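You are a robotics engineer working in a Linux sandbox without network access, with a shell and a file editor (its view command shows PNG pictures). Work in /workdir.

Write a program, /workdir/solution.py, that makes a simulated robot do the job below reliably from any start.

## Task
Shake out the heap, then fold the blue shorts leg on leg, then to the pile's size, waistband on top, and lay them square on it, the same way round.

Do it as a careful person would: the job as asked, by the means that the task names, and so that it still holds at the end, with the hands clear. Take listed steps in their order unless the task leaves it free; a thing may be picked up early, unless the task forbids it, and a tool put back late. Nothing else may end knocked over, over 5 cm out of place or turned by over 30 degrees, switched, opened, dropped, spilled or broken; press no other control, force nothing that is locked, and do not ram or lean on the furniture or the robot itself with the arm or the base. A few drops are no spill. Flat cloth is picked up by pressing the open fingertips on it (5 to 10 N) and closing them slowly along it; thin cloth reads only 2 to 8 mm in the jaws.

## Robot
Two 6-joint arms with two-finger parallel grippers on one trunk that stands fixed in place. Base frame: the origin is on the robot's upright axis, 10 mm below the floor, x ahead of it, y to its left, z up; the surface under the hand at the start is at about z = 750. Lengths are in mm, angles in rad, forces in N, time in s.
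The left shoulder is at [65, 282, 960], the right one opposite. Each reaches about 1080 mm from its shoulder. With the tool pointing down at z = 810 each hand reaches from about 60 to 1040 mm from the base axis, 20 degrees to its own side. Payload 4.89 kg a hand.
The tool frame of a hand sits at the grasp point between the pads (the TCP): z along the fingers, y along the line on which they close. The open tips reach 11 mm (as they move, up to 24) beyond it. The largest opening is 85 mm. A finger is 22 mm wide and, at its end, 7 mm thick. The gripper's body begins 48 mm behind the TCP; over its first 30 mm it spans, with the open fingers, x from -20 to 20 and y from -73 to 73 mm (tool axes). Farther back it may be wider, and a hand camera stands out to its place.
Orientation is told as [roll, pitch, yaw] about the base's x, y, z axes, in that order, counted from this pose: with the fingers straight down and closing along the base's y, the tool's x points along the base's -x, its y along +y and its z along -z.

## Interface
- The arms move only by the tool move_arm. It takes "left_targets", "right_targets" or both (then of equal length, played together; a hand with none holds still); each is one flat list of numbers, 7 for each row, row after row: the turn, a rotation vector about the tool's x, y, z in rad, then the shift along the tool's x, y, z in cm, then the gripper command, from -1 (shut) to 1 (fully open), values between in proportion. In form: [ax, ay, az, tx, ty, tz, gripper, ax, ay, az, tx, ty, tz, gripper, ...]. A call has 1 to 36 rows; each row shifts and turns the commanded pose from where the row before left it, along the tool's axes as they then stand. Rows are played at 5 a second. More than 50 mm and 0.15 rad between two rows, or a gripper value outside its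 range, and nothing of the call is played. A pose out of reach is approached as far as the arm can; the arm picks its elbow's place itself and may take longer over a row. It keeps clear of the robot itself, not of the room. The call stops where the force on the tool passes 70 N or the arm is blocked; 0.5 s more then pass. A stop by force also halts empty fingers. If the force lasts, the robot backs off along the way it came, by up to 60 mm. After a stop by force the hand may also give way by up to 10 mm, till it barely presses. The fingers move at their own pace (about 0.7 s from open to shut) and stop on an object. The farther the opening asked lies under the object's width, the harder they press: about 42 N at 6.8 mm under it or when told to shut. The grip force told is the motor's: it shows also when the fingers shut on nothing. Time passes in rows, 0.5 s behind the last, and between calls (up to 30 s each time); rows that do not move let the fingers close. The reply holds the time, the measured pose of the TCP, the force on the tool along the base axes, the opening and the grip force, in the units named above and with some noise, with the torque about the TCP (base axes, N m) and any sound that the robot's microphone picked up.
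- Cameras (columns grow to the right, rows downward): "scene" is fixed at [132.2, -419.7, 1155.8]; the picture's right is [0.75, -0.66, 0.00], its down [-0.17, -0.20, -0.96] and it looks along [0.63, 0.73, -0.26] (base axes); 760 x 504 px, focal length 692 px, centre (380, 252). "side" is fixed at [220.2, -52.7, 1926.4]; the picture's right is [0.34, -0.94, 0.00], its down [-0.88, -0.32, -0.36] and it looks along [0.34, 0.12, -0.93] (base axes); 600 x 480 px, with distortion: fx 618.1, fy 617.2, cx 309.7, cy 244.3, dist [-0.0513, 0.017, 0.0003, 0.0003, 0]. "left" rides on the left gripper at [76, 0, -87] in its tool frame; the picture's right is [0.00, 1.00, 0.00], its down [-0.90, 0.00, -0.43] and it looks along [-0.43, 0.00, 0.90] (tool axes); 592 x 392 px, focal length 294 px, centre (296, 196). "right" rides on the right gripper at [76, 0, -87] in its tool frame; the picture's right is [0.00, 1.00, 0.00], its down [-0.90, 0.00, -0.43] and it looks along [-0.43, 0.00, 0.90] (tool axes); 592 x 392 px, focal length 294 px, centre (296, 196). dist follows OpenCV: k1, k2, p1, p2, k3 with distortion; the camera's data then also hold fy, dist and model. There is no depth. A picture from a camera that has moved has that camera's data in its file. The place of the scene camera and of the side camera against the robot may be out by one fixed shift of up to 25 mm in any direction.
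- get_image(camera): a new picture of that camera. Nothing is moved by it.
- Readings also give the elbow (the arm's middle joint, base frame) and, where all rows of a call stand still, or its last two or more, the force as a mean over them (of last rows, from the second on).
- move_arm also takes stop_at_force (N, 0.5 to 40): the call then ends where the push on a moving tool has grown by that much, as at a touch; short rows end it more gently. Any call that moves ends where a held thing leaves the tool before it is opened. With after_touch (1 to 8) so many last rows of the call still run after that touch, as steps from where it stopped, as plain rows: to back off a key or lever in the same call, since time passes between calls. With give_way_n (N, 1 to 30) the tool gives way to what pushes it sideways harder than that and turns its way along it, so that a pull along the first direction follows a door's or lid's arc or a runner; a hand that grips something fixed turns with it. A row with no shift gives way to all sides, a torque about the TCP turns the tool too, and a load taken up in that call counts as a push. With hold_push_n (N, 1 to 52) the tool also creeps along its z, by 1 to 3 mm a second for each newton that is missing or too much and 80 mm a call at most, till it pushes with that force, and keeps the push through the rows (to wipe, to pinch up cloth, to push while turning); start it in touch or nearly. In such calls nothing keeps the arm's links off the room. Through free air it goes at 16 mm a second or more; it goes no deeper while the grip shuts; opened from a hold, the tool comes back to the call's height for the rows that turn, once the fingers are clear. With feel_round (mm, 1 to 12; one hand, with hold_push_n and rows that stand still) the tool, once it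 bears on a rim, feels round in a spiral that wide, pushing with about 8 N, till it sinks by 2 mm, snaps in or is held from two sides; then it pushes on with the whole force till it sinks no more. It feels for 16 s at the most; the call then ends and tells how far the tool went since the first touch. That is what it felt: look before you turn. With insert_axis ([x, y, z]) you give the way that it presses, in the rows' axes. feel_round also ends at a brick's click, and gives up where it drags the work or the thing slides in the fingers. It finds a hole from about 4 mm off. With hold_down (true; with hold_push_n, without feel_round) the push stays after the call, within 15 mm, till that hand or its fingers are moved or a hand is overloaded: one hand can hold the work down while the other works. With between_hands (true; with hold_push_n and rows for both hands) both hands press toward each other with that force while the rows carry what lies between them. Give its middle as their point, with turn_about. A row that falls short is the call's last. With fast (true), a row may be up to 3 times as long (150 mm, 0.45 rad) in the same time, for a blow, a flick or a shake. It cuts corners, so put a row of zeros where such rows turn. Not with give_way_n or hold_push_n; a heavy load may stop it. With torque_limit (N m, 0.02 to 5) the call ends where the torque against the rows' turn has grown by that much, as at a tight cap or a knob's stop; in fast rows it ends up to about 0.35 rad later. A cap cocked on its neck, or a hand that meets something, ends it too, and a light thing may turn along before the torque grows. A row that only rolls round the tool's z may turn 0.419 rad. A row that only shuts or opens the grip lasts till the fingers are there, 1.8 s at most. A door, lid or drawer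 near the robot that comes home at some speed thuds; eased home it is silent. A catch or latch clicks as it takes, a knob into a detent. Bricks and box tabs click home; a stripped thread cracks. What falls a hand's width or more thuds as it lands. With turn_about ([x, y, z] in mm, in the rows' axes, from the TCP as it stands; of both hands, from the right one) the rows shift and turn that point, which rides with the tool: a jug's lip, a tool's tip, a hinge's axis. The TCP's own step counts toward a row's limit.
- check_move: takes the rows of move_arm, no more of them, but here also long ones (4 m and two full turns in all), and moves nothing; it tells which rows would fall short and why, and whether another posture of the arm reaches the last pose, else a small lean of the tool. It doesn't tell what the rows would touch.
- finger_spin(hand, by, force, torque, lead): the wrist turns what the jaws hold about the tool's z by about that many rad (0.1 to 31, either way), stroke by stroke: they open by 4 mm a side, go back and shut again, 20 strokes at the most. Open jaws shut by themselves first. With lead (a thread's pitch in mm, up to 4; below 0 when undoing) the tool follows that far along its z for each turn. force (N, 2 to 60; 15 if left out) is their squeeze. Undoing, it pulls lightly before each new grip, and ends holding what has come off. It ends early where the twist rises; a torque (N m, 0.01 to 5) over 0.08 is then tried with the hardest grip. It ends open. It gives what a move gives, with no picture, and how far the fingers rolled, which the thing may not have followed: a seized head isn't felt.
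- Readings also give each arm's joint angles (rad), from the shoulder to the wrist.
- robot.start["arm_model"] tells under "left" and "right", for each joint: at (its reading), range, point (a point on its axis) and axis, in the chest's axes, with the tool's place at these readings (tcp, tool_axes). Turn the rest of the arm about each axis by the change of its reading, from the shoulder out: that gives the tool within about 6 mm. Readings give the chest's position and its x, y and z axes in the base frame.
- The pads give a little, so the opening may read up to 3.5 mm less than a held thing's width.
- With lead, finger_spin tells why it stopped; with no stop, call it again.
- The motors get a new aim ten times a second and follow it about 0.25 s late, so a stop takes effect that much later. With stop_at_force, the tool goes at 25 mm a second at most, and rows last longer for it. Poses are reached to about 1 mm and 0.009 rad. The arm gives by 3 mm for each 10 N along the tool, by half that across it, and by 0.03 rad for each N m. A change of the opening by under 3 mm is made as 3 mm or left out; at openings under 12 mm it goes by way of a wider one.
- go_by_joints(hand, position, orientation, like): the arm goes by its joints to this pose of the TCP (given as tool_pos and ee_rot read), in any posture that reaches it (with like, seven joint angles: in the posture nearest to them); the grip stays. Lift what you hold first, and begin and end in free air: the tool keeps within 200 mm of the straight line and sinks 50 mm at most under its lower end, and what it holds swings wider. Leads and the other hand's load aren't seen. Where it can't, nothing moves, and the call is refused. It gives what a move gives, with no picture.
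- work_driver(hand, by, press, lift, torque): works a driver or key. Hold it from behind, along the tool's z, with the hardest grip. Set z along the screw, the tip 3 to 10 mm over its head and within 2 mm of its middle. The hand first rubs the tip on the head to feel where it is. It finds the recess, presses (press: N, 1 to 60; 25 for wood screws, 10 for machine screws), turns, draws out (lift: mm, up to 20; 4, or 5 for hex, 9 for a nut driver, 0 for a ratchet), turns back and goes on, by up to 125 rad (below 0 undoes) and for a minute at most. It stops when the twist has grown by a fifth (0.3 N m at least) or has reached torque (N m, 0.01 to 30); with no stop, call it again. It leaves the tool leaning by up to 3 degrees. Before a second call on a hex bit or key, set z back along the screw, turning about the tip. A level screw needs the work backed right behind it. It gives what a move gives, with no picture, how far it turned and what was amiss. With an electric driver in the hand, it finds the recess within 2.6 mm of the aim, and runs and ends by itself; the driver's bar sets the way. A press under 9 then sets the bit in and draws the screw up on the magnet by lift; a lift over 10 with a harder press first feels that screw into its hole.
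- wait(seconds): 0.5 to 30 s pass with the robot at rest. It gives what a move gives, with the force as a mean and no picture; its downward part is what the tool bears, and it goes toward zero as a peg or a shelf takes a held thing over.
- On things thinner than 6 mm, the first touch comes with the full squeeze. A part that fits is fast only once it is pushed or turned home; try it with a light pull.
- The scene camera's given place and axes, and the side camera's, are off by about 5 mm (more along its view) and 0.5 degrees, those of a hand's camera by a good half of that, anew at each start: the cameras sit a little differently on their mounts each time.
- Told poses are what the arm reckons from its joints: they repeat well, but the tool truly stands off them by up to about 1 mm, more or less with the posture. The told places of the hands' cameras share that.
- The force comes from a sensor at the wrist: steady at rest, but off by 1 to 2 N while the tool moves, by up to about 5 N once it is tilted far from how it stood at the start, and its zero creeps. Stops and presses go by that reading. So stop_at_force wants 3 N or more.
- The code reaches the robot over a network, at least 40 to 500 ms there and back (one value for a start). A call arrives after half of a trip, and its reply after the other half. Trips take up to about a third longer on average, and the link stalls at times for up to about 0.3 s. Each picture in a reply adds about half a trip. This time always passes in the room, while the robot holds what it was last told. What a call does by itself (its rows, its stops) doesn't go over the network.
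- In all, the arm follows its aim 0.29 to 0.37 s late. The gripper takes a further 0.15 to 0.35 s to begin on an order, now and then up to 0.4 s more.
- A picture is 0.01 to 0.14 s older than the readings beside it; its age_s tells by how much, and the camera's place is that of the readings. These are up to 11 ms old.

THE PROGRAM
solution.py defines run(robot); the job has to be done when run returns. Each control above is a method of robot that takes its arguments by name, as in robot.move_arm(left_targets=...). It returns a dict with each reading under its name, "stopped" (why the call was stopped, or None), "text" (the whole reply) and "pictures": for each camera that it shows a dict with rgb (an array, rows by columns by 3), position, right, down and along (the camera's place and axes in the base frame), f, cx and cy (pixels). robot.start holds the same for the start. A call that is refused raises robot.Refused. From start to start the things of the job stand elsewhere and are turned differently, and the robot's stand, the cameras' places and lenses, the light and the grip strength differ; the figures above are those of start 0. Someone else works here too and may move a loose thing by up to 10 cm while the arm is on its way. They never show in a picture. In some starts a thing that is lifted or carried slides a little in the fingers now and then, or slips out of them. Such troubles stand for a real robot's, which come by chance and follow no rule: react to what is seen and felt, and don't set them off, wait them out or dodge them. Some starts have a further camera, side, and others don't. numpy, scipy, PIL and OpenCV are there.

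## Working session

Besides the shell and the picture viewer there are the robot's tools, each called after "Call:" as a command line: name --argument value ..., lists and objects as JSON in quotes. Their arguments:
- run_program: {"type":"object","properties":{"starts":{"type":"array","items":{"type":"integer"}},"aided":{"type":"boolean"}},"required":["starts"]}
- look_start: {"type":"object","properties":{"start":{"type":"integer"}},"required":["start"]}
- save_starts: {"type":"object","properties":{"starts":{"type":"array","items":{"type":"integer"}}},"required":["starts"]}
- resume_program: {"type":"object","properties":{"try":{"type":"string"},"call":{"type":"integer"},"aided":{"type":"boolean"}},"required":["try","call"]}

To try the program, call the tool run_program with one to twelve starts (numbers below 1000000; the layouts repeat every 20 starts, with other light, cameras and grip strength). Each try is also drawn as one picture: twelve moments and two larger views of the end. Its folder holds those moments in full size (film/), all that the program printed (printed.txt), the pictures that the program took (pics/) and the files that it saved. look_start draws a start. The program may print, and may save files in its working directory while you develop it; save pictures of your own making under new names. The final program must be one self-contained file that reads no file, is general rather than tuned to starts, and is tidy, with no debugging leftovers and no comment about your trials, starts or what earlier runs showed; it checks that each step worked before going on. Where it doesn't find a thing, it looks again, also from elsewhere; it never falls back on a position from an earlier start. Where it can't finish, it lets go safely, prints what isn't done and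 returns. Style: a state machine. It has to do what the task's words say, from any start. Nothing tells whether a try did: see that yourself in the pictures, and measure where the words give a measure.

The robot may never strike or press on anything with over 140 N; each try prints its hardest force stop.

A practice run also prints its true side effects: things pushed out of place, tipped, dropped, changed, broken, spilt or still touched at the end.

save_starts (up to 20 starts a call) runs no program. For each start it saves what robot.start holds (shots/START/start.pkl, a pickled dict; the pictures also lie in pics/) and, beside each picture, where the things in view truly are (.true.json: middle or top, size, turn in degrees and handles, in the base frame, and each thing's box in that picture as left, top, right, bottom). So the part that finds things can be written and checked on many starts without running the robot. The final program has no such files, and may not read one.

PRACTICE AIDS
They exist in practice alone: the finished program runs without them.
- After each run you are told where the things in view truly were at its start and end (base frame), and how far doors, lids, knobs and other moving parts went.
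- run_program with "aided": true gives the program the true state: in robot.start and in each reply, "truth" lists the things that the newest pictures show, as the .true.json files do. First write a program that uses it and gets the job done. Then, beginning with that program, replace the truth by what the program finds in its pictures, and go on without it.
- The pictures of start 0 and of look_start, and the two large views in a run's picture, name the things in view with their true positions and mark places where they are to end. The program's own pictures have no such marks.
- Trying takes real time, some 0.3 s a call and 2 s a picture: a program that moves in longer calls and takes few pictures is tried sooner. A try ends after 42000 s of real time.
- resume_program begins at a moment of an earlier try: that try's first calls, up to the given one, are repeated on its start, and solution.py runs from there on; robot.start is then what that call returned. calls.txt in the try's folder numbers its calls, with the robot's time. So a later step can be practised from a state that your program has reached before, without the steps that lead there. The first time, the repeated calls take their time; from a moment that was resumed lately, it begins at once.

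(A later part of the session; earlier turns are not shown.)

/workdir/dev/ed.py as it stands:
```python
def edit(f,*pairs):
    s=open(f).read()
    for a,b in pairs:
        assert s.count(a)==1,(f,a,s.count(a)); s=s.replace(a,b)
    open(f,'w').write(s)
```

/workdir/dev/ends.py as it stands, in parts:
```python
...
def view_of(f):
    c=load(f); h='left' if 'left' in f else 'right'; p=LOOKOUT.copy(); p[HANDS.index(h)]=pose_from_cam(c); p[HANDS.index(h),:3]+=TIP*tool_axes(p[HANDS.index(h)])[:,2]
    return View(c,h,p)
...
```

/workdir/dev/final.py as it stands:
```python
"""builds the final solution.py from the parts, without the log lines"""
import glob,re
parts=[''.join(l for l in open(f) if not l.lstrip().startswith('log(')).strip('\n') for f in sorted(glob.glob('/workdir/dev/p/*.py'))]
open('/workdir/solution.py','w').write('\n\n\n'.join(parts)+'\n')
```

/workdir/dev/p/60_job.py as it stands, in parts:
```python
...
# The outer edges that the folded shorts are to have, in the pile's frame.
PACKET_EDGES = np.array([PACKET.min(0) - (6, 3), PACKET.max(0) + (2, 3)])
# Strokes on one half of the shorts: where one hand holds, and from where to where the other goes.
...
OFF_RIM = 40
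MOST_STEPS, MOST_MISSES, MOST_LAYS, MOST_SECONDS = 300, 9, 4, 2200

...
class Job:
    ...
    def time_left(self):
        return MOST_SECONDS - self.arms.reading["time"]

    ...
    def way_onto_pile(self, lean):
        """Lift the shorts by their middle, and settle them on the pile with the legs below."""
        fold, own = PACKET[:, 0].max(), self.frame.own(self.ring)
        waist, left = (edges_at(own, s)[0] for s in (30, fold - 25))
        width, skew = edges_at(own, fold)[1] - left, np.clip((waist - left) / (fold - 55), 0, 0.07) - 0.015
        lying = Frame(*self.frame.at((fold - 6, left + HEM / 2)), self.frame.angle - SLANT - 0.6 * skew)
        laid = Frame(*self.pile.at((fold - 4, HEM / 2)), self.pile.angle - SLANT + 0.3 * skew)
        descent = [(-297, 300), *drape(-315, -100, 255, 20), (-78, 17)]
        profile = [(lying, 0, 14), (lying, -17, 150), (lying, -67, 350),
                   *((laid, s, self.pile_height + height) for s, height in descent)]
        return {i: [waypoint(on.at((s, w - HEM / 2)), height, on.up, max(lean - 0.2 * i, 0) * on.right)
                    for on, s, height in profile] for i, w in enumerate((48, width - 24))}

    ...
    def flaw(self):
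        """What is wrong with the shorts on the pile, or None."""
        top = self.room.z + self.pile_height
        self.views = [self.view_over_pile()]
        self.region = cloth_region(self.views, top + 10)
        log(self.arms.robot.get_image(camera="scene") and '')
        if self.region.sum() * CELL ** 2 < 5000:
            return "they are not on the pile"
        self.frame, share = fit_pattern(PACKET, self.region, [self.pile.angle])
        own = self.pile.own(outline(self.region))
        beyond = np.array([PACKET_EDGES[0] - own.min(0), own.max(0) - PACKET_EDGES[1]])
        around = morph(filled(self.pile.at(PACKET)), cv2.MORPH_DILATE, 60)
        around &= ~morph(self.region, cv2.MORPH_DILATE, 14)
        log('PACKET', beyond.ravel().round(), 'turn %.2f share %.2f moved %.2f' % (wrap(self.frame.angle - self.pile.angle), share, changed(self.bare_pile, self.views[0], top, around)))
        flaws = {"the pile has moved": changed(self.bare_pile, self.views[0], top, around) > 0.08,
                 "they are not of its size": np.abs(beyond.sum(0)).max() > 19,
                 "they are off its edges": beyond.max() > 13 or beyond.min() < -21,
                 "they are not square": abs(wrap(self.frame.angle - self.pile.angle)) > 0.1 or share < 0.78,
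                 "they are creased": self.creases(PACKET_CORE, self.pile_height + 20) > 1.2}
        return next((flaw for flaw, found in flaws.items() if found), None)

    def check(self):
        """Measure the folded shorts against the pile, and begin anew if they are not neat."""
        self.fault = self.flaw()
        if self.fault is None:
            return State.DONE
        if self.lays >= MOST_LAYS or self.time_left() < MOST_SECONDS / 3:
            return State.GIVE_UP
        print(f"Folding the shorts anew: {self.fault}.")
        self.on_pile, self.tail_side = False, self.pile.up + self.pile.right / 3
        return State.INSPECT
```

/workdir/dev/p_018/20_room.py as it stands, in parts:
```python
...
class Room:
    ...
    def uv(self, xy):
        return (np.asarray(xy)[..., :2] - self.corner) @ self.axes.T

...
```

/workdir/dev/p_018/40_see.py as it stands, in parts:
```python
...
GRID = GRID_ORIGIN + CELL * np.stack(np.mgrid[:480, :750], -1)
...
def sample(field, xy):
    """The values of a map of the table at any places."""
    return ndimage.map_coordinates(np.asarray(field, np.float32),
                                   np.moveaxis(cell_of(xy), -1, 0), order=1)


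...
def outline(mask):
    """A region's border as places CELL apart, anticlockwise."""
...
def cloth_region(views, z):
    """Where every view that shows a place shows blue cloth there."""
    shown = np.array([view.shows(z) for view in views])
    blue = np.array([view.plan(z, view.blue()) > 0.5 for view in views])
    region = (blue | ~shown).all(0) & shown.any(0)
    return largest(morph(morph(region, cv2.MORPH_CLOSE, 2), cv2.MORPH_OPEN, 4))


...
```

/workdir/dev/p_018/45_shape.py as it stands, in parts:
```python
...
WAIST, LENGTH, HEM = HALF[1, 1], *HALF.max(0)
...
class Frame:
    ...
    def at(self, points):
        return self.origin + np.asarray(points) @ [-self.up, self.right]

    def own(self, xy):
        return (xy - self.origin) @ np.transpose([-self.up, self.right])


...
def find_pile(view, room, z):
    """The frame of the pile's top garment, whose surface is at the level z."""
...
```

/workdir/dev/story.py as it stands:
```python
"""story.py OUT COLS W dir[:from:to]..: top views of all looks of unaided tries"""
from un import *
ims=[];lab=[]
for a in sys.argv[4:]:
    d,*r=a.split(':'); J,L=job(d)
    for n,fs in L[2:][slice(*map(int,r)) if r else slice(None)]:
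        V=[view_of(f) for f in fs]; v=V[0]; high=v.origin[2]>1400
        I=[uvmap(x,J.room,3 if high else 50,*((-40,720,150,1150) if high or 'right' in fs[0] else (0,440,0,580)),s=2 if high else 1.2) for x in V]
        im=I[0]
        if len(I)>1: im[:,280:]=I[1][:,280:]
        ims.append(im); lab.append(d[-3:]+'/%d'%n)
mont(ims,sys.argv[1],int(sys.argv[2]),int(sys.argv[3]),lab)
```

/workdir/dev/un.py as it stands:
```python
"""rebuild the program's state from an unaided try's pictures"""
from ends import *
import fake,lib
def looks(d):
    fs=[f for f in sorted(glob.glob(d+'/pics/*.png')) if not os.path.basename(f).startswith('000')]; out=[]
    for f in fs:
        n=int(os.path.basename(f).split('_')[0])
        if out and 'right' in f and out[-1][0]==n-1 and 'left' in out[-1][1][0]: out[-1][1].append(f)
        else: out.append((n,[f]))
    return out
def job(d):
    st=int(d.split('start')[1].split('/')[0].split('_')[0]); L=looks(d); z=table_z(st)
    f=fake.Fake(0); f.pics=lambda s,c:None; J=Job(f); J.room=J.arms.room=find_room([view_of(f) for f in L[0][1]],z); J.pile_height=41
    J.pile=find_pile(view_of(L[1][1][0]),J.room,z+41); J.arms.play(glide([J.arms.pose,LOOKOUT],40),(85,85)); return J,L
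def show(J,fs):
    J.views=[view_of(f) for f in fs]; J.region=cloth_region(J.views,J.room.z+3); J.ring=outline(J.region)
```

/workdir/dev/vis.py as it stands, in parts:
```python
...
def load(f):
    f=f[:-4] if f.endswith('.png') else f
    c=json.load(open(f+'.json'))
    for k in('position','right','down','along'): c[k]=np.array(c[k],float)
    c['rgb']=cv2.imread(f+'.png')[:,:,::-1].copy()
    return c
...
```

```bash
cd /workdir/dev; sed -i "s/out\[-1\]\[0\]==n-1 and/out[-1][0]>=n-2 and/" un.py; python3 story.py ../v/a.png 11 170 ../runs/018_start180:9:30 ../runs/018_start188:9:32 ../runs/018_start183:0:12  ../runs/018_start193:0:24 ../runs/018_start194:0:19
```

```text
(no output)
```

View /workdir/v/a.png

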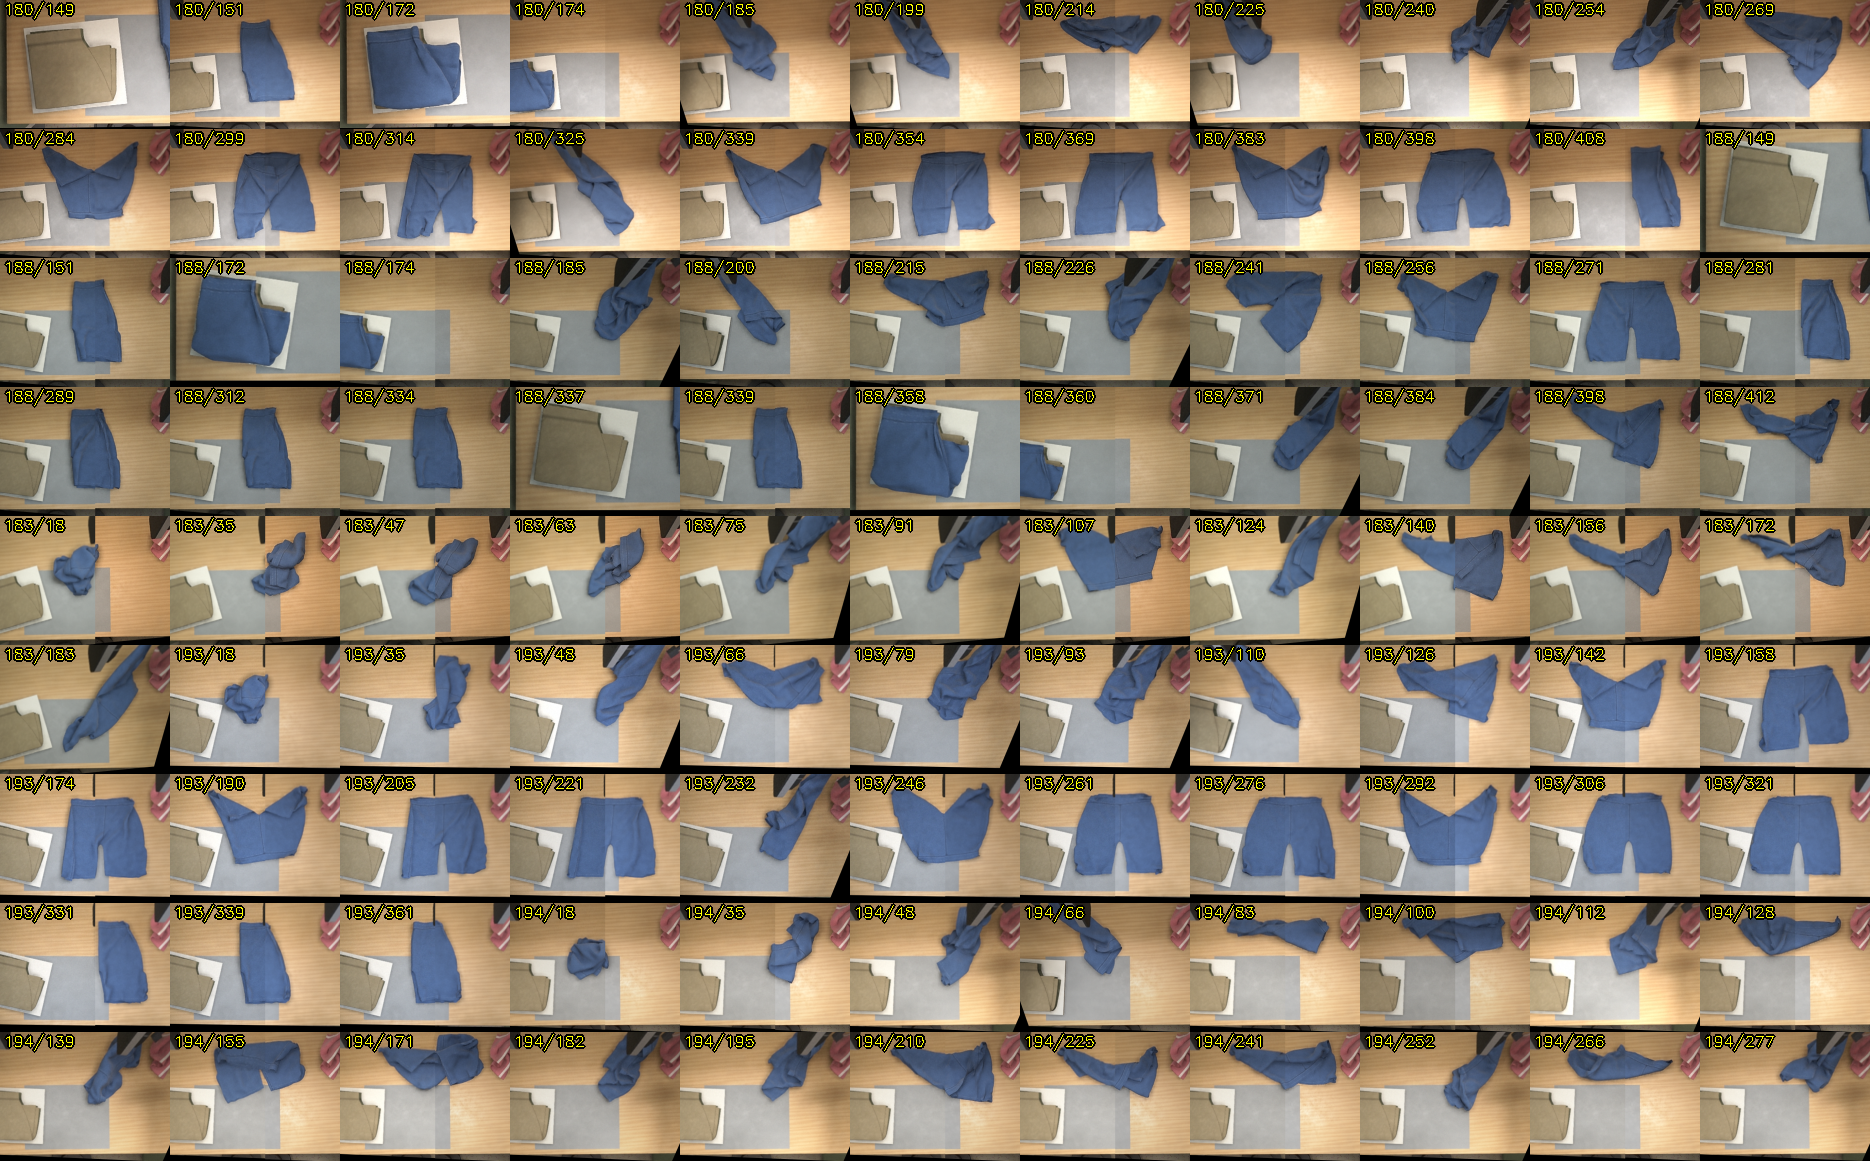

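```bash
cd /workdir/dev; cat > /tmp/e.py <<'EOF'
from ed import edit
edit('p/60_job.py',
('= 300, 9, 4, 2200','= 400, 9, 4, 2800'),
('self.time_left() < MOST_SECONDS / 3','self.time_left() < MOST_SECONDS / 2'),
('self.pile.at((fold - 4, HEM / 2))','self.pile.at((fold - 6, HEM / 2 + 3))'),
('PACKET.max(0) + (2, 3)','PACKET.max(0) + (4, 3)'),
('''        own = self.pile.own(outline(self.region))
        beyond = np.array([PACKET_EDGES[0] - own.min(0), own.max(0) - PACKET_EDGES[1]])
''','''        own = self.pile.own(GRID[self.region])
        edges, body = np.percentile(own, ((0, 100), (1, 99)), axis=0)
        beyond = (edges - PACKET_EDGES) * [[-1], [1]]
'''),
('''                 "they are not square"''','''                 "a part of them sticks out": np.abs(edges - body).max() > 15,
                 "they are not square"'''),
)
EOF
PYTHONPATH=. python3 /tmp/e.py; python3 final.py
cat > t37.py <<'EOF'
"""flaw() on the stored packets"""
from un import *
for d in sys.argv[1:]:
    J,L=job(d); over=[(n,view_of(fs[0])) for n,fs in L[2:] if len(fs)==1 and 'left' in fs[0]]; top=J.room.z+41
    for n,v in [(n,v) for n,v in over if J.room.uv(v.origin)[1]<340 and v.origin[2]<1400]:
        if not sample(cloth_region([v],top+10),J.pile.at([(130,130)]))[0]: J.pile=find_pile(v,J.room,top); J.bare_pile=v; continue
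        J.view_over_pile=lambda:v; print(d[-3:],n,J.flaw(),end='; ')
EOF
export OMP_NUM_THREADS=1; python3 t37.py ../runs/017_start* > /tmp/a.txt & python3 t37.py ../runs/018_start*; wait; cat /tmp/a.txt; echo; python3 t13.py pile | tr '\n' ' '; cd ..;  timeout 100 python3 -u dev/fake.py 121 runs/014_start121/look01.pkl $(ls runs/014_start121/look{01,02,03,04,05,07,08,17,18,20,21,22,23}.pkl) 2>&1 | head -1; cp -r dev/p dev/p_019
```

```text
180 172 they are creased; 180 462 None; 182 218 they are not of its size; 182 341 a part of them sticks out; 182 500 None; 183 279 None; 184 232 None; 186 235 None; 187 157 None; 188 172 they are off its edges; 188 358 they are off its edges; 188 529 None; 192 155 None; 193 386 None; 194 370 None; 196 165 None; 198 156 None; 161 155 None; 163 156 they are off its edges; 163 357 None; 165 174 None; 167 276 they are not of its size; 167 412 None; 169 188 None; 170 156 None; 171 175 they are off its edges; 171 329 None; 174 344 a part of them sticks out; 175 212 None; 177 173 None; 179 164 None; 
0 ok 1 ok 2 ok 3 ok 4 ok 5 ok 6 ok 7 ok 8 ok 9 ok 10 ok 11 ok 12 ok 13 ok 14 ok 15 ok 16 ok 17 ok 18 ok 19 ok Folding the shorts anew: they are not of its size.
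```

Call:
run_program --starts '[200,201,202,204,205,208,209,210,211,213,215,217]'

```text
start 200: the program ran to its end; ended at 297 s after 125 calls; force stops 0; side effects: none; picture: runs/019_start200/film.png
truly, at the start (base frame, mm): blue shorts middle [625.0, 84.0, 781.0], its own corners (two of the hem, then the upper outer ends) [[602.0, 130.0, 751.0], [600.0, 17.0, 751.0], [574.0, 24.0, 779.0], [571.0, 102.0, 751.0]], the middle of its top edge [651.0, 2.0, 800.0], 21% lying open; folded shorts middle [436.0, 412.0, 783.0], turned -79.0 degrees; folded shorts middle [432.0, 403.0, 766.0], turned -81.0 degrees; letter flap of flat 7 middle [614.0, -501.0, 1050.0], turned to -0.0 degrees (shut 0.0, open 80.0); letter box door of flat 7 middle [613.0, -501.0, 1016.0], turned to 0.0 degrees (shut 0.0, open 88.0); letter box door of flat 5 middle [613.0, -501.0, 1141.0], turned to 0.0 degrees (shut 0.0, open 88.0); work board middle [441.0, 411.0, 754.0], turned -80.0 degrees; letter flap of flat 5 middle [614.0, -501.0, 1175.0], turned to -0.0 degrees (shut 0.0, open 80.0); letter box lock of flat 5 middle [515.0, -522.0, 1125.0], turned to 0.0 degrees (shut 0.0, open 90.0)
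truly, at the end (base frame, mm): blue shorts middle [426.0, 423.0, 801.0], its own corners (two of the hem, then the upper outer ends) [[497.0, 276.0, 792.0], [525.0, 272.0, 792.0], [573.0, 398.0, 806.0], [574.0, 414.0, 821.0]], the middle of its top edge [547.0, 581.0, 808.0], 31% lying open; letter box door of flat 6 middle [344.0, -521.0, 1141.0], turned to 0.0 degrees (shut 0.0, open 88.0); letter flap of flat 5 middle [614.0, -501.0, 1175.0], turned to -0.0 degrees (shut 0.0, open 80.0); letter box lock of flat 5 middle [515.0, -522.0, 1125.0], turned to 0.0 degrees (shut 0.0, open 90.0)
truly, parts that move: letter flap of flat 7 turns from 0 (shut) to 80 (open) degrees: -0 at the start, -0 to -0 on the way, -0 at the end; letter box door of flat 7 turns from 0 (shut) to 88 (open) degrees: 0 at the start, 0 to 0 on the way, 0 at the end; letter box door of flat 5 turns from 0 (shut) to 88 (open) degrees: 0 at the start, 0 to 0 on the way, 0 at the end; letter flap of flat 5 turns from 0 (shut) to 80 (open) degrees: -0 at the start, -0 to -0 on the way, -0 at the end; letter box lock of flat 5 turns from 0 (shut) to 90 (open) degrees: 0 at the start, 0 to 0 on the way, 0 at the end; letter box door of flat 6 turns from 0 (shut) to 88 (open) degrees: 0 at the start, 0 to 0 on the way, 0 at the end; letter box door of flat 8 turns from 0 (shut) to 88 (open) degrees: 0 at the start, 0 to 0 on the way, 0 at the end; letter box lock of flat 7 turns from 0 (shut) to 90 (open) degrees: 0 at the start, 0 to 0 on the way, 0 at the end

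start 201: the simulator could not run this start; take another

start 202: the simulator could not run this start; take another

start 204: the simulator could not run this start; take another

start 205: the simulator could not run this start; take another

start 208: the simulator could not run this start; take another

start 209: the simulator could not run this start; take another

start 210: the program ran to its end; ended at 317 s after 125 calls; force stops 0; side effects: none; picture: runs/019_start210/film.png
truly, at the start (base frame, mm): blue shorts middle [629.0, 4.0, 772.0], its own corners (two of the hem, then the upper outer ends) [[646.0, -45.0, 743.0], [662.0, 67.0, 743.0], [687.0, 56.0, 770.0], [680.0, -21.0, 743.0]], the middle of its top edge [614.0, 89.0, 791.0], 21% lying open; folded shorts middle [433.0, 416.0, 774.0], turned -92.0 degrees; folded shorts middle [425.0, 403.0, 758.0], turned -95.0 degrees; work board middle [438.0, 413.0, 746.0], turned -93.0 degrees; letter box door of flat 5 middle [515.0, -560.0, 1133.0], turned to 0.0 degrees (shut 0.0, open 88.0); letter flap of flat 7 middle [516.0, -561.0, 1041.0], turned to -0.0 degrees (shut 0.0, open 80.0); letter flap of flat 5 middle [516.0, -561.0, 1166.0], turned to -0.0 degrees (shut 0.0, open 80.0); letter box door of flat 7 middle [515.0, -560.0, 1008.0], turned to 0.0 degrees (shut 0.0, open 88.0); letter box lock of flat 5 middle [415.0, -568.0, 1116.0], turned to 0.0 degrees (shut 0.0, open 90.0); letter box lock of flat 7 middle [415.0, -568.0, 991.0], turned to 0.0 degrees (shut 0.0, open 90.0)
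truly, at the end (base frame, mm): blue shorts middle [408.0, 441.0, 795.0], its own corners (two of the hem, then the upper outer ends) [[434.0, 290.0, 784.0], [461.0, 279.0, 796.0], [558.0, 401.0, 799.0], [548.0, 393.0, 790.0]], the middle of its top edge [565.0, 560.0, 806.0], 29% lying open
truly, parts that move: letter box door of flat 5 turns from 0 (shut) to 88 (open) degrees: 0 at the start, 0 to 0 on the way, 0 at the end; letter flap of flat 7 turns from 0 (shut) to 80 (open) degrees: -0 at the start, -0 to -0 on the way, -0 at the end; letter flap of flat 5 turns from 0 (shut) to 80 (open) degrees: -0 at the start, -0 to -0 on the way, -0 at the end; letter box door of flat 7 turns from 0 (shut) to 88 (open) degrees: 0 at the start, 0 to 0 on the way, 0 at the end; letter box lock of flat 5 turns from 0 (shut) to 90 (open) degrees: 0 at the start, 0 to 0 on the way, 0 at the end; letter box lock of flat 7 turns from 0 (shut) to 90 (open) degrees: 0 at the start, 0 to 0 on the way, 0 at the end; letter box door of flat 8 turns from 0 (shut) to 88 (open) degrees: 0 at the start, 0 to 0 on the way, 0 at the end; letter flap of flat 8 turns from 0 (shut) to 80 (open) degrees: -0 at the start, -0 to -0 on the way, -0 at the end

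start 211: the simulator could not run this start; take another

start 213: the program ran to its end; ended at 284 s after 125 calls; force stops 0; side effects: none; picture: runs/019_start213/film.png
truly, at the start (base frame, mm): blue shorts middle [610.0, -26.0, 761.0], its own corners (two of the hem, then the upper outer ends) [[630.0, -75.0, 732.0], [639.0, 38.0, 732.0], [665.0, 30.0, 759.0], [662.0, -49.0, 732.0]], the middle of its top edge [590.0, 57.0, 780.0], 21% lying open; letter flap of flat 7 middle [532.0, -597.0, 1030.0], turned to -0.0 degrees (shut 0.0, open 80.0); letter box door of flat 7 middle [532.0, -596.0, 997.0], turned to 0.0 degrees (shut 0.0, open 88.0); letter box door of flat 5 middle [532.0, -596.0, 1122.0], turned to 0.0 degrees (shut 0.0, open 88.0); letter flap of flat 5 middle [532.0, -597.0, 1155.0], turned to -0.0 degrees (shut 0.0, open 80.0); folded shorts middle [446.0, 331.0, 763.0], turned -101.0 degrees; folded shorts middle [441.0, 329.0, 747.0], turned -104.0 degrees; letter box lock of flat 7 middle [432.0, -611.0, 980.0], turned to 0.0 degrees (shut 0.0, open 90.0); work board middle [451.0, 328.0, 735.0], turned -102.0 degrees; work board middle [831.0, 126.0, 1355.0], turned -90.0 degrees; guest towel middle [803.0, -538.0, 754.0], its own corners [[762.0, -539.0, 733.0], [888.0, -615.0, 733.0], [916.0, -491.0, 733.0], [646.0, -527.0, 733.0]], 26% lying open
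truly, at the end (base frame, mm): blue shorts middle [433.0, 348.0, 783.0], its own corners (two of the hem, then the upper outer ends) [[433.0, 217.0, 775.0], [473.0, 198.0, 781.0], [564.0, 268.0, 784.0], [562.0, 263.0, 791.0]], the middle of its top edge [608.0, 431.0, 793.0], 30% lying open; work board middle [831.0, 126.0, 1355.0], turned -90.0 degrees
truly, parts that move: letter flap of flat 7 turns from 0 (shut) to 80 (open) degrees: -0 at the start, -0 to -0 on the way, -0 at the end; letter box door of flat 7 turns from 0 (shut) to 88 (open) degrees: 0 at the start, 0 to 0 on the way, 0 at the end; letter box door of flat 5 turns from 0 (shut) to 88 (open) degrees: 0 at the start, 0 to 0 on the way, 0 at the end; letter flap of flat 5 turns from 0 (shut) to 80 (open) degrees: -0 at the start, -0 to -0 on the way, -0 at the end; letter box lock of flat 7 turns from 0 (shut) to 90 (open) degrees: 0 at the start, 0 to 0 on the way, 0 at the end; letter box door of flat 8 turns from 0 (shut) to 88 (open) degrees: 0 at the start, 0 to 0 on the way, 0 at the end; letter flap of flat 8 turns from 0 (shut) to 80 (open) degrees: -0 at the start, -0 to -0 on the way, -0 at the end

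start 215: the program ran to its end; ended at 304 s after 133 calls; force stops 0; side effects: none; picture: runs/019_start215/film.png
truly, at the start (base frame, mm): blue shorts middle [586.0, -12.0, 765.0], its own corners (two of the hem, then the upper outer ends) [[566.0, 36.0, 736.0], [557.0, -77.0, 736.0], [531.0, -68.0, 763.0], [534.0, 10.0, 736.0]], the middle of its top edge [606.0, -96.0, 784.0], 21% lying open; letter box door of flat 5 middle [535.0, -594.0, 1126.0], turned to 0.0 degrees (shut 0.0, open 88.0); letter flap of flat 7 middle [535.0, -595.0, 1034.0], turned to -0.0 degrees (shut 0.0, open 80.0); letter flap of flat 5 middle [535.0, -595.0, 1159.0], turned to -0.0 degrees (shut 0.0, open 80.0); letter box door of flat 7 middle [535.0, -594.0, 1001.0], turned to 0.0 degrees (shut 0.0, open 88.0); folded shorts middle [392.0, 377.0, 767.0], turned -89.0 degrees; folded shorts middle [385.0, 363.0, 751.0], turned -92.0 degrees; work board middle [397.0, 375.0, 739.0], turned -90.0 degrees; work board middle [833.0, 129.0, 1359.0], turned -90.0 degrees
truly, at the end (base frame, mm): blue shorts middle [372.0, 391.0, 785.0], its own corners (two of the hem, then the upper outer ends) [[428.0, 234.0, 779.0], [453.0, 231.0, 788.0], [515.0, 352.0, 786.0], [517.0, 353.0, 807.0]], the middle of its top edge [517.0, 520.0, 799.0], 31% lying open; work board middle [833.0, 129.0, 1359.0], turned -90.0 degrees
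truly, parts that move: letter box door of flat 5 turns from 0 (shut) to 88 (open) degrees: 0 at the start, 0 to 0 on the way, 0 at the end; letter flap of flat 7 turns from 0 (shut) to 80 (open) degrees: -0 at the start, -0 to -0 on the way, -0 at the end; letter flap of flat 5 turns from 0 (shut) to 80 (open) degrees: -0 at the start, -0 to -0 on the way, -0 at the end; letter box door of flat 7 turns from 0 (shut) to 88 (open) degrees: 0 at the start, 0 to 0 on the way, 0 at the end; letter box door of flat 8 turns from 0 (shut) to 88 (open) degrees: 0 at the start, 0 to 0 on the way, 0 at the end; letter box lock of flat 7 turns from 0 (shut) to 90 (open) degrees: 0 at the start, 0 to 0 on the way, 0 at the end; letter flap of flat 8 turns from 0 (shut) to 80 (open) degrees: -0 at the start, -0 to -0 on the way, -0 at the end

start 217: the simulator could not run this start; take another
```

```bash
cd /workdir; ls -la --time-style=full-iso runs | grep 019; for d in runs/019_start*; do echo $d $(ls $d | tr '\n' ' ') $(ls $d/pics 2>/dev/null | wc -l); done; ls -l --time-style=full-iso runs/018_start*/film.png runs/019_start*/film.png | awk '{print $7,$9}' | cut -c1-8,19-; df -h . /tmp | cat; du -sh runs
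```

```text
drwxr-xr-x   4 agent agent 4096 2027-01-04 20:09:33.538859398 +0000 019_start200
drwxr-xr-x   4 agent agent 4096 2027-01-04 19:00:50.886662310 +0000 019_start201
drwxr-xr-x   4 agent agent 4096 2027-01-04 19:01:34.734664406 +0000 019_start202
drwxr-xr-x   4 agent agent 4096 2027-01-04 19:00:52.166662371 +0000 019_start204
drwxr-xr-x   4 agent agent 4096 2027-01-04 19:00:51.922662359 +0000 019_start205
drwxr-xr-x   4 agent agent 4096 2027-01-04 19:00:50.794662305 +0000 019_start208
drwxr-xr-x   4 agent agent 4096 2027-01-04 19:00:50.702662301 +0000 019_start209
drwxr-xr-x   4 agent agent 4096 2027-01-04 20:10:52.042863151 +0000 019_start210
drwxr-xr-x   4 agent agent 4096 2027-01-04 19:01:30.956745646 +0000 019_start211
drwxr-xr-x   4 agent agent 4096 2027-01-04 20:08:31.614856438 +0000 019_start213
drwxr-xr-x   4 agent agent 4096 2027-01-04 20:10:44.682862799 +0000 019_start215
drwxr-xr-x   4 agent agent 4096 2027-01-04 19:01:32.686664308 +0000 019_start217
runs/019_start200 calls.txt film film.png pics printed.txt solution.py 52
runs/019_start201 pics printed.txt solution.py 80
runs/019_start202 pics printed.txt solution.py 64
runs/019_start204 pics printed.txt solution.py 48
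runs/019_start205 pics printed.txt solution.py 50
runs/019_start208 pics printed.txt solution.py 62
runs/019_start209 pics printed.txt solution.py 64
runs/019_start210 calls.txt film film.png pics printed.txt solution.py 52
runs/019_start211 pics printed.txt solution.py 58
runs/019_start213 calls.txt film film.png pics printed.txt solution.py 52
runs/019_start215 calls.txt film film.png pics printed.txt solution.py 52
runs/019_start217 pics printed.txt solution.py 56
00:00:00 runs/018_start180/film.png
00:00:00 runs/018_start182/film.png
00:00:00 runs/018_start183/film.png
00:00:00 runs/018_start184/film.png
00:00:00 runs/018_start186/film.png
00:00:00 runs/018_start187/film.png
00:00:00 runs/018_start188/film.png
00:00:00 runs/018_start192/film.png
00:00:00 runs/018_start193/film.png
00:00:00 runs/018_start194/film.png
00:00:00 runs/018_start196/film.png
00:00:00 runs/018_start198/film.png
00:00:00 runs/019_start200/film.png
00:00:00 runs/019_start210/film.png
00:00:00 runs/019_start213/film.png
00:00:00 runs/019_start215/film.png
Filesystem      Size  Used Avail Use% Mounted on
/dev/vda        252G  4.4G   77G   6% /
/dev/vda        252G  4.4G   77G   6% /
2.9G	runs
```

```bash
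cd /workdir/dev; tail -n 3 ../runs/019_start*/printed.txt | grep -v '^$' | tr '\n' ' '; python3 - <<'EOF'
import json
p=json.load(open('pz.json')); p.update({'200':783,'210':774,'213':763,'215':767}); json.dump(p,open('pz.json','w'))
EOF
python3 meas.py ../runs/019_start{200,210,213,215}; python3 story.py ../v/a.png 10 180 $(for s in 201 202 204 205 208 209 211 217; do echo ../runs/019_start$s:-10:99; done)
```

```text
==> ../runs/019_start200/printed.txt <== ==> ../runs/019_start201/printed.txt <== Trying again at 215 s: the arms have no room for the move. Trying again at 215 s: the arms have no room for the move. Trying again at 215 s: the arms have no room for the move. ==> ../runs/019_start202/printed.txt <== Trying again at 80 s: the cloth slipped out of the fingers. Folding the shorts anew: they are off its edges. ==> ../runs/019_start204/printed.txt <== ==> ../runs/019_start205/printed.txt <== ==> ../runs/019_start208/printed.txt <== Folding the shorts anew: they are off its edges. ==> ../runs/019_start209/printed.txt <== Trying again at 75 s: the cloth slipped out of the fingers. ==> ../runs/019_start210/printed.txt <== ==> ../runs/019_start211/printed.txt <== ==> ../runs/019_start213/printed.txt <== ==> ../runs/019_start215/printed.txt <== ==> ../runs/019_start217/printed.txt <== Folding the shorts anew: they are off its edges. ref 1 0 0 10 [4, 3, 3, 13]
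200 156 END beyond(waist,left,fold,right) 3 -8 -3 -1 | size 0 -9 | stick 5 4 3 9 [8, 7, 7, 12] turn 0.00 share 0.92 crease 0.63
210 155 END beyond(waist,left,fold,right) -10 -3 4 -18 | size -6 -21 | stick 5 2 5 10 [8, 5, 8, 12] turn -0.02 share 0.83 crease 1.06
213 156 END beyond(waist,left,fold,right) 0 -5 -1 -9 | size 0 -14 | stick 6 9 4 8 [9, 11, 7, 10] turn -0.04 share 0.90 crease 0.64
215 166 END beyond(waist,left,fold,right) -9 -6 3 -8 | size -6 -13 | stick 2 1 2 4 [6, 5, 6, 8] turn 0.04 share 0.95 crease 0.79
mean [-4.06 -5.36  0.88 -8.81] median [-4.29 -5.45  1.11 -8.09] sd [5.67 1.63 2.92 5.96]
```

View /workdir/v/a.png

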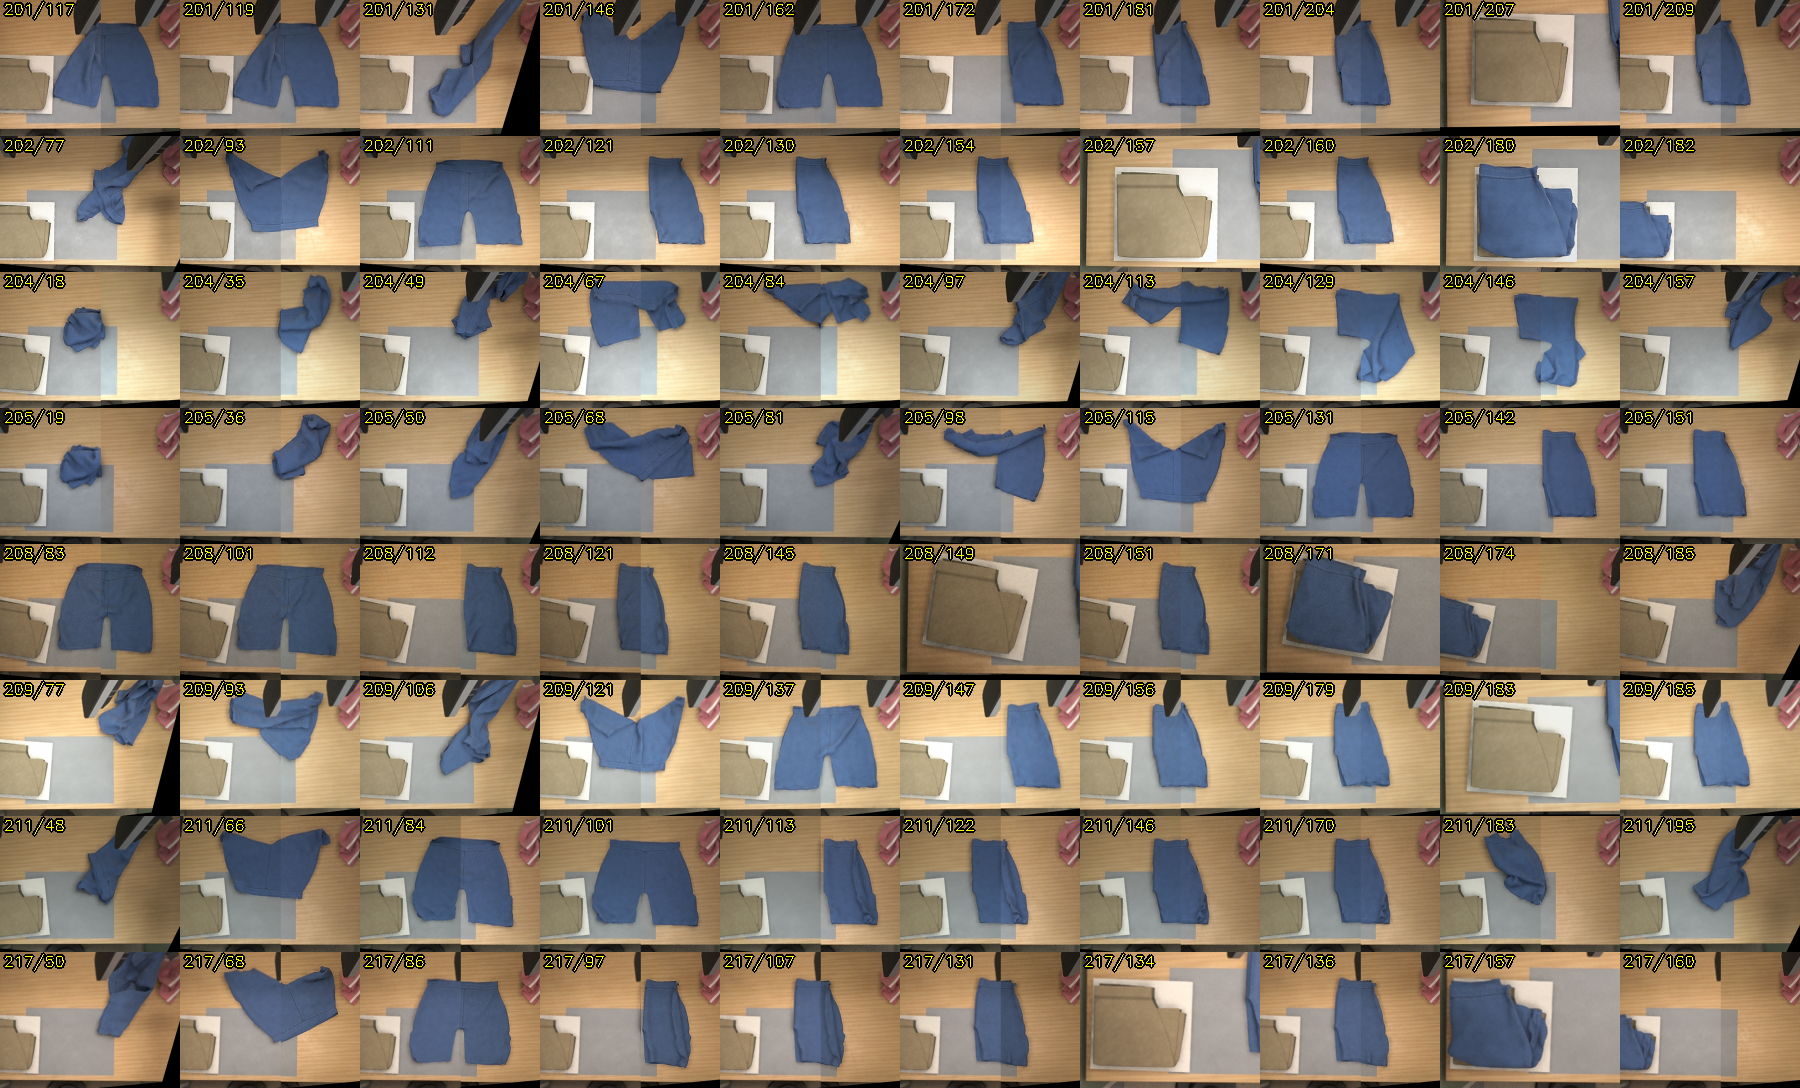

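```bash
cd /workdir/dev; python3 meas.py ../runs/019_start{202,208,217}; cat ../runs/019_start201/printed.txt; python3 ends.py ../v/a.png 4 400 ../runs/019_start{200,210,213,215} ../runs/019_start202/pics/180_left.png ../runs/019_start208/pics/171_left.png ../runs/019_start217/pics/157_left.png > /dev/null
```

```text
ref 1 0 0 10 [4, 3, 3, 13]
202 180 END beyond(waist,left,fold,right) 26 -9 -3 8 | size 23 -1 | stick 9 2 2 9 [12, 6, 6, 12] turn 0.01 share 0.71 crease 0.61
208 171 END beyond(waist,left,fold,right) 18 -2 -7 4 | size 12 2 | stick 13 10 2 11 [14, 13, 5, 12] turn -0.12 share 0.86 crease 0.89
217 157 END beyond(waist,left,fold,right) 10 5 -7 -8 | size 4 -4 | stick 10 3 2 10 [12, 7, 5, 12] turn -0.01 share 0.85 crease 0.63
mean [18.17 -2.   -5.47  1.29] median [18.33 -1.82 -6.59  4.  ] sd [6.25 5.54 1.64 7.11]
Trying again at 207 s: the cloth slipped out of the fingers.
Trying again at 215 s: the arms have no room for the move.
Trying again at 215 s: the arms have no room for the move.
Trying again at 215 s: the arms have no room for the move.
```

View /workdir/v/a.png

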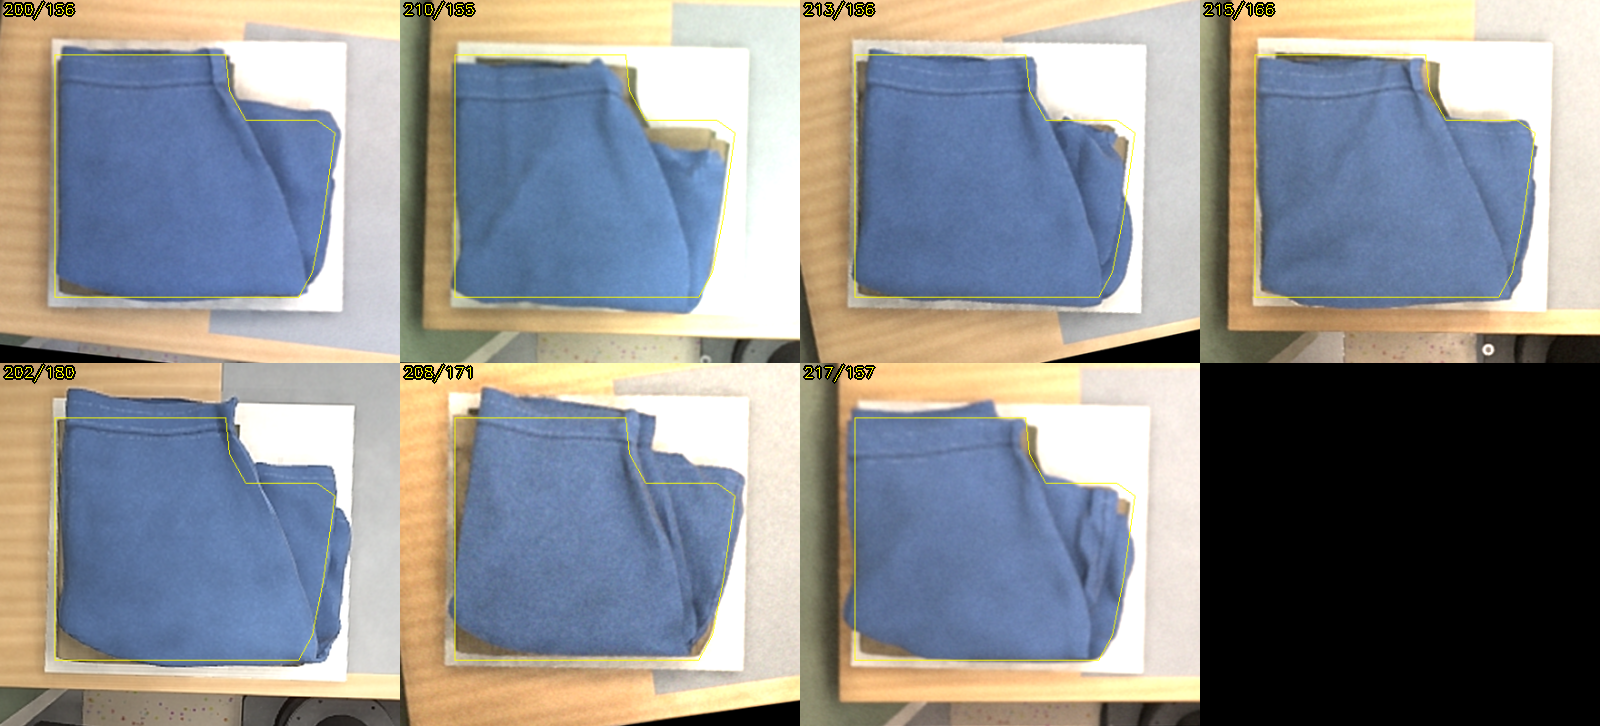

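```bash
cd /workdir/dev; PYTHONPATH=. python3 -c "
from ed import edit
edit('p/60_job.py',('self.pile.at((fold - 6, HEM / 2 + 3))','self.pile.at((fold - 5, HEM / 2 + 3))'))"; python3 final.py; python3 -m py_compile ../solution.py && rm -rf ../__pycache__; diff solution_018.py ../solution.py; cp ../solution.py solution_020.py
```

```text
825c825
< PACKET_EDGES = np.array([PACKET.min(0) - (6, 3), PACKET.max(0) + (2, 3)])
---
> PACKET_EDGES = np.array([PACKET.min(0) - (6, 3), PACKET.max(0) + (4, 3)])
835c835
< MOST_STEPS, MOST_MISSES, MOST_LAYS, MOST_SECONDS = 300, 9, 4, 2200
---
> MOST_STEPS, MOST_MISSES, MOST_LAYS, MOST_SECONDS = 400, 9, 4, 2800
1218c1218
<         laid = Frame(*self.pile.at((fold - 4, HEM / 2)), self.pile.angle - SLANT + 0.3 * skew)
---
>         laid = Frame(*self.pile.at((fold - 5, HEM / 2 + 3)), self.pile.angle - SLANT + 0.3 * skew)
1263,1264c1263,1265
<         own = self.pile.own(outline(self.region))
<         beyond = np.array([PACKET_EDGES[0] - own.min(0), own.max(0) - PACKET_EDGES[1]])
---
>         own = self.pile.own(GRID[self.region])
>         edges, body = np.percentile(own, ((0, 100), (1, 99)), axis=0)
>         beyond = (edges - PACKET_EDGES) * [[-1], [1]]
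1269a1271
>                  "a part of them sticks out": np.abs(edges - body).max() > 15,
1279c1281
<         if self.lays >= MOST_LAYS or self.time_left() < MOST_SECONDS / 3:
---
>         if self.lays >= MOST_LAYS or self.time_left() < MOST_SECONDS / 2:
```

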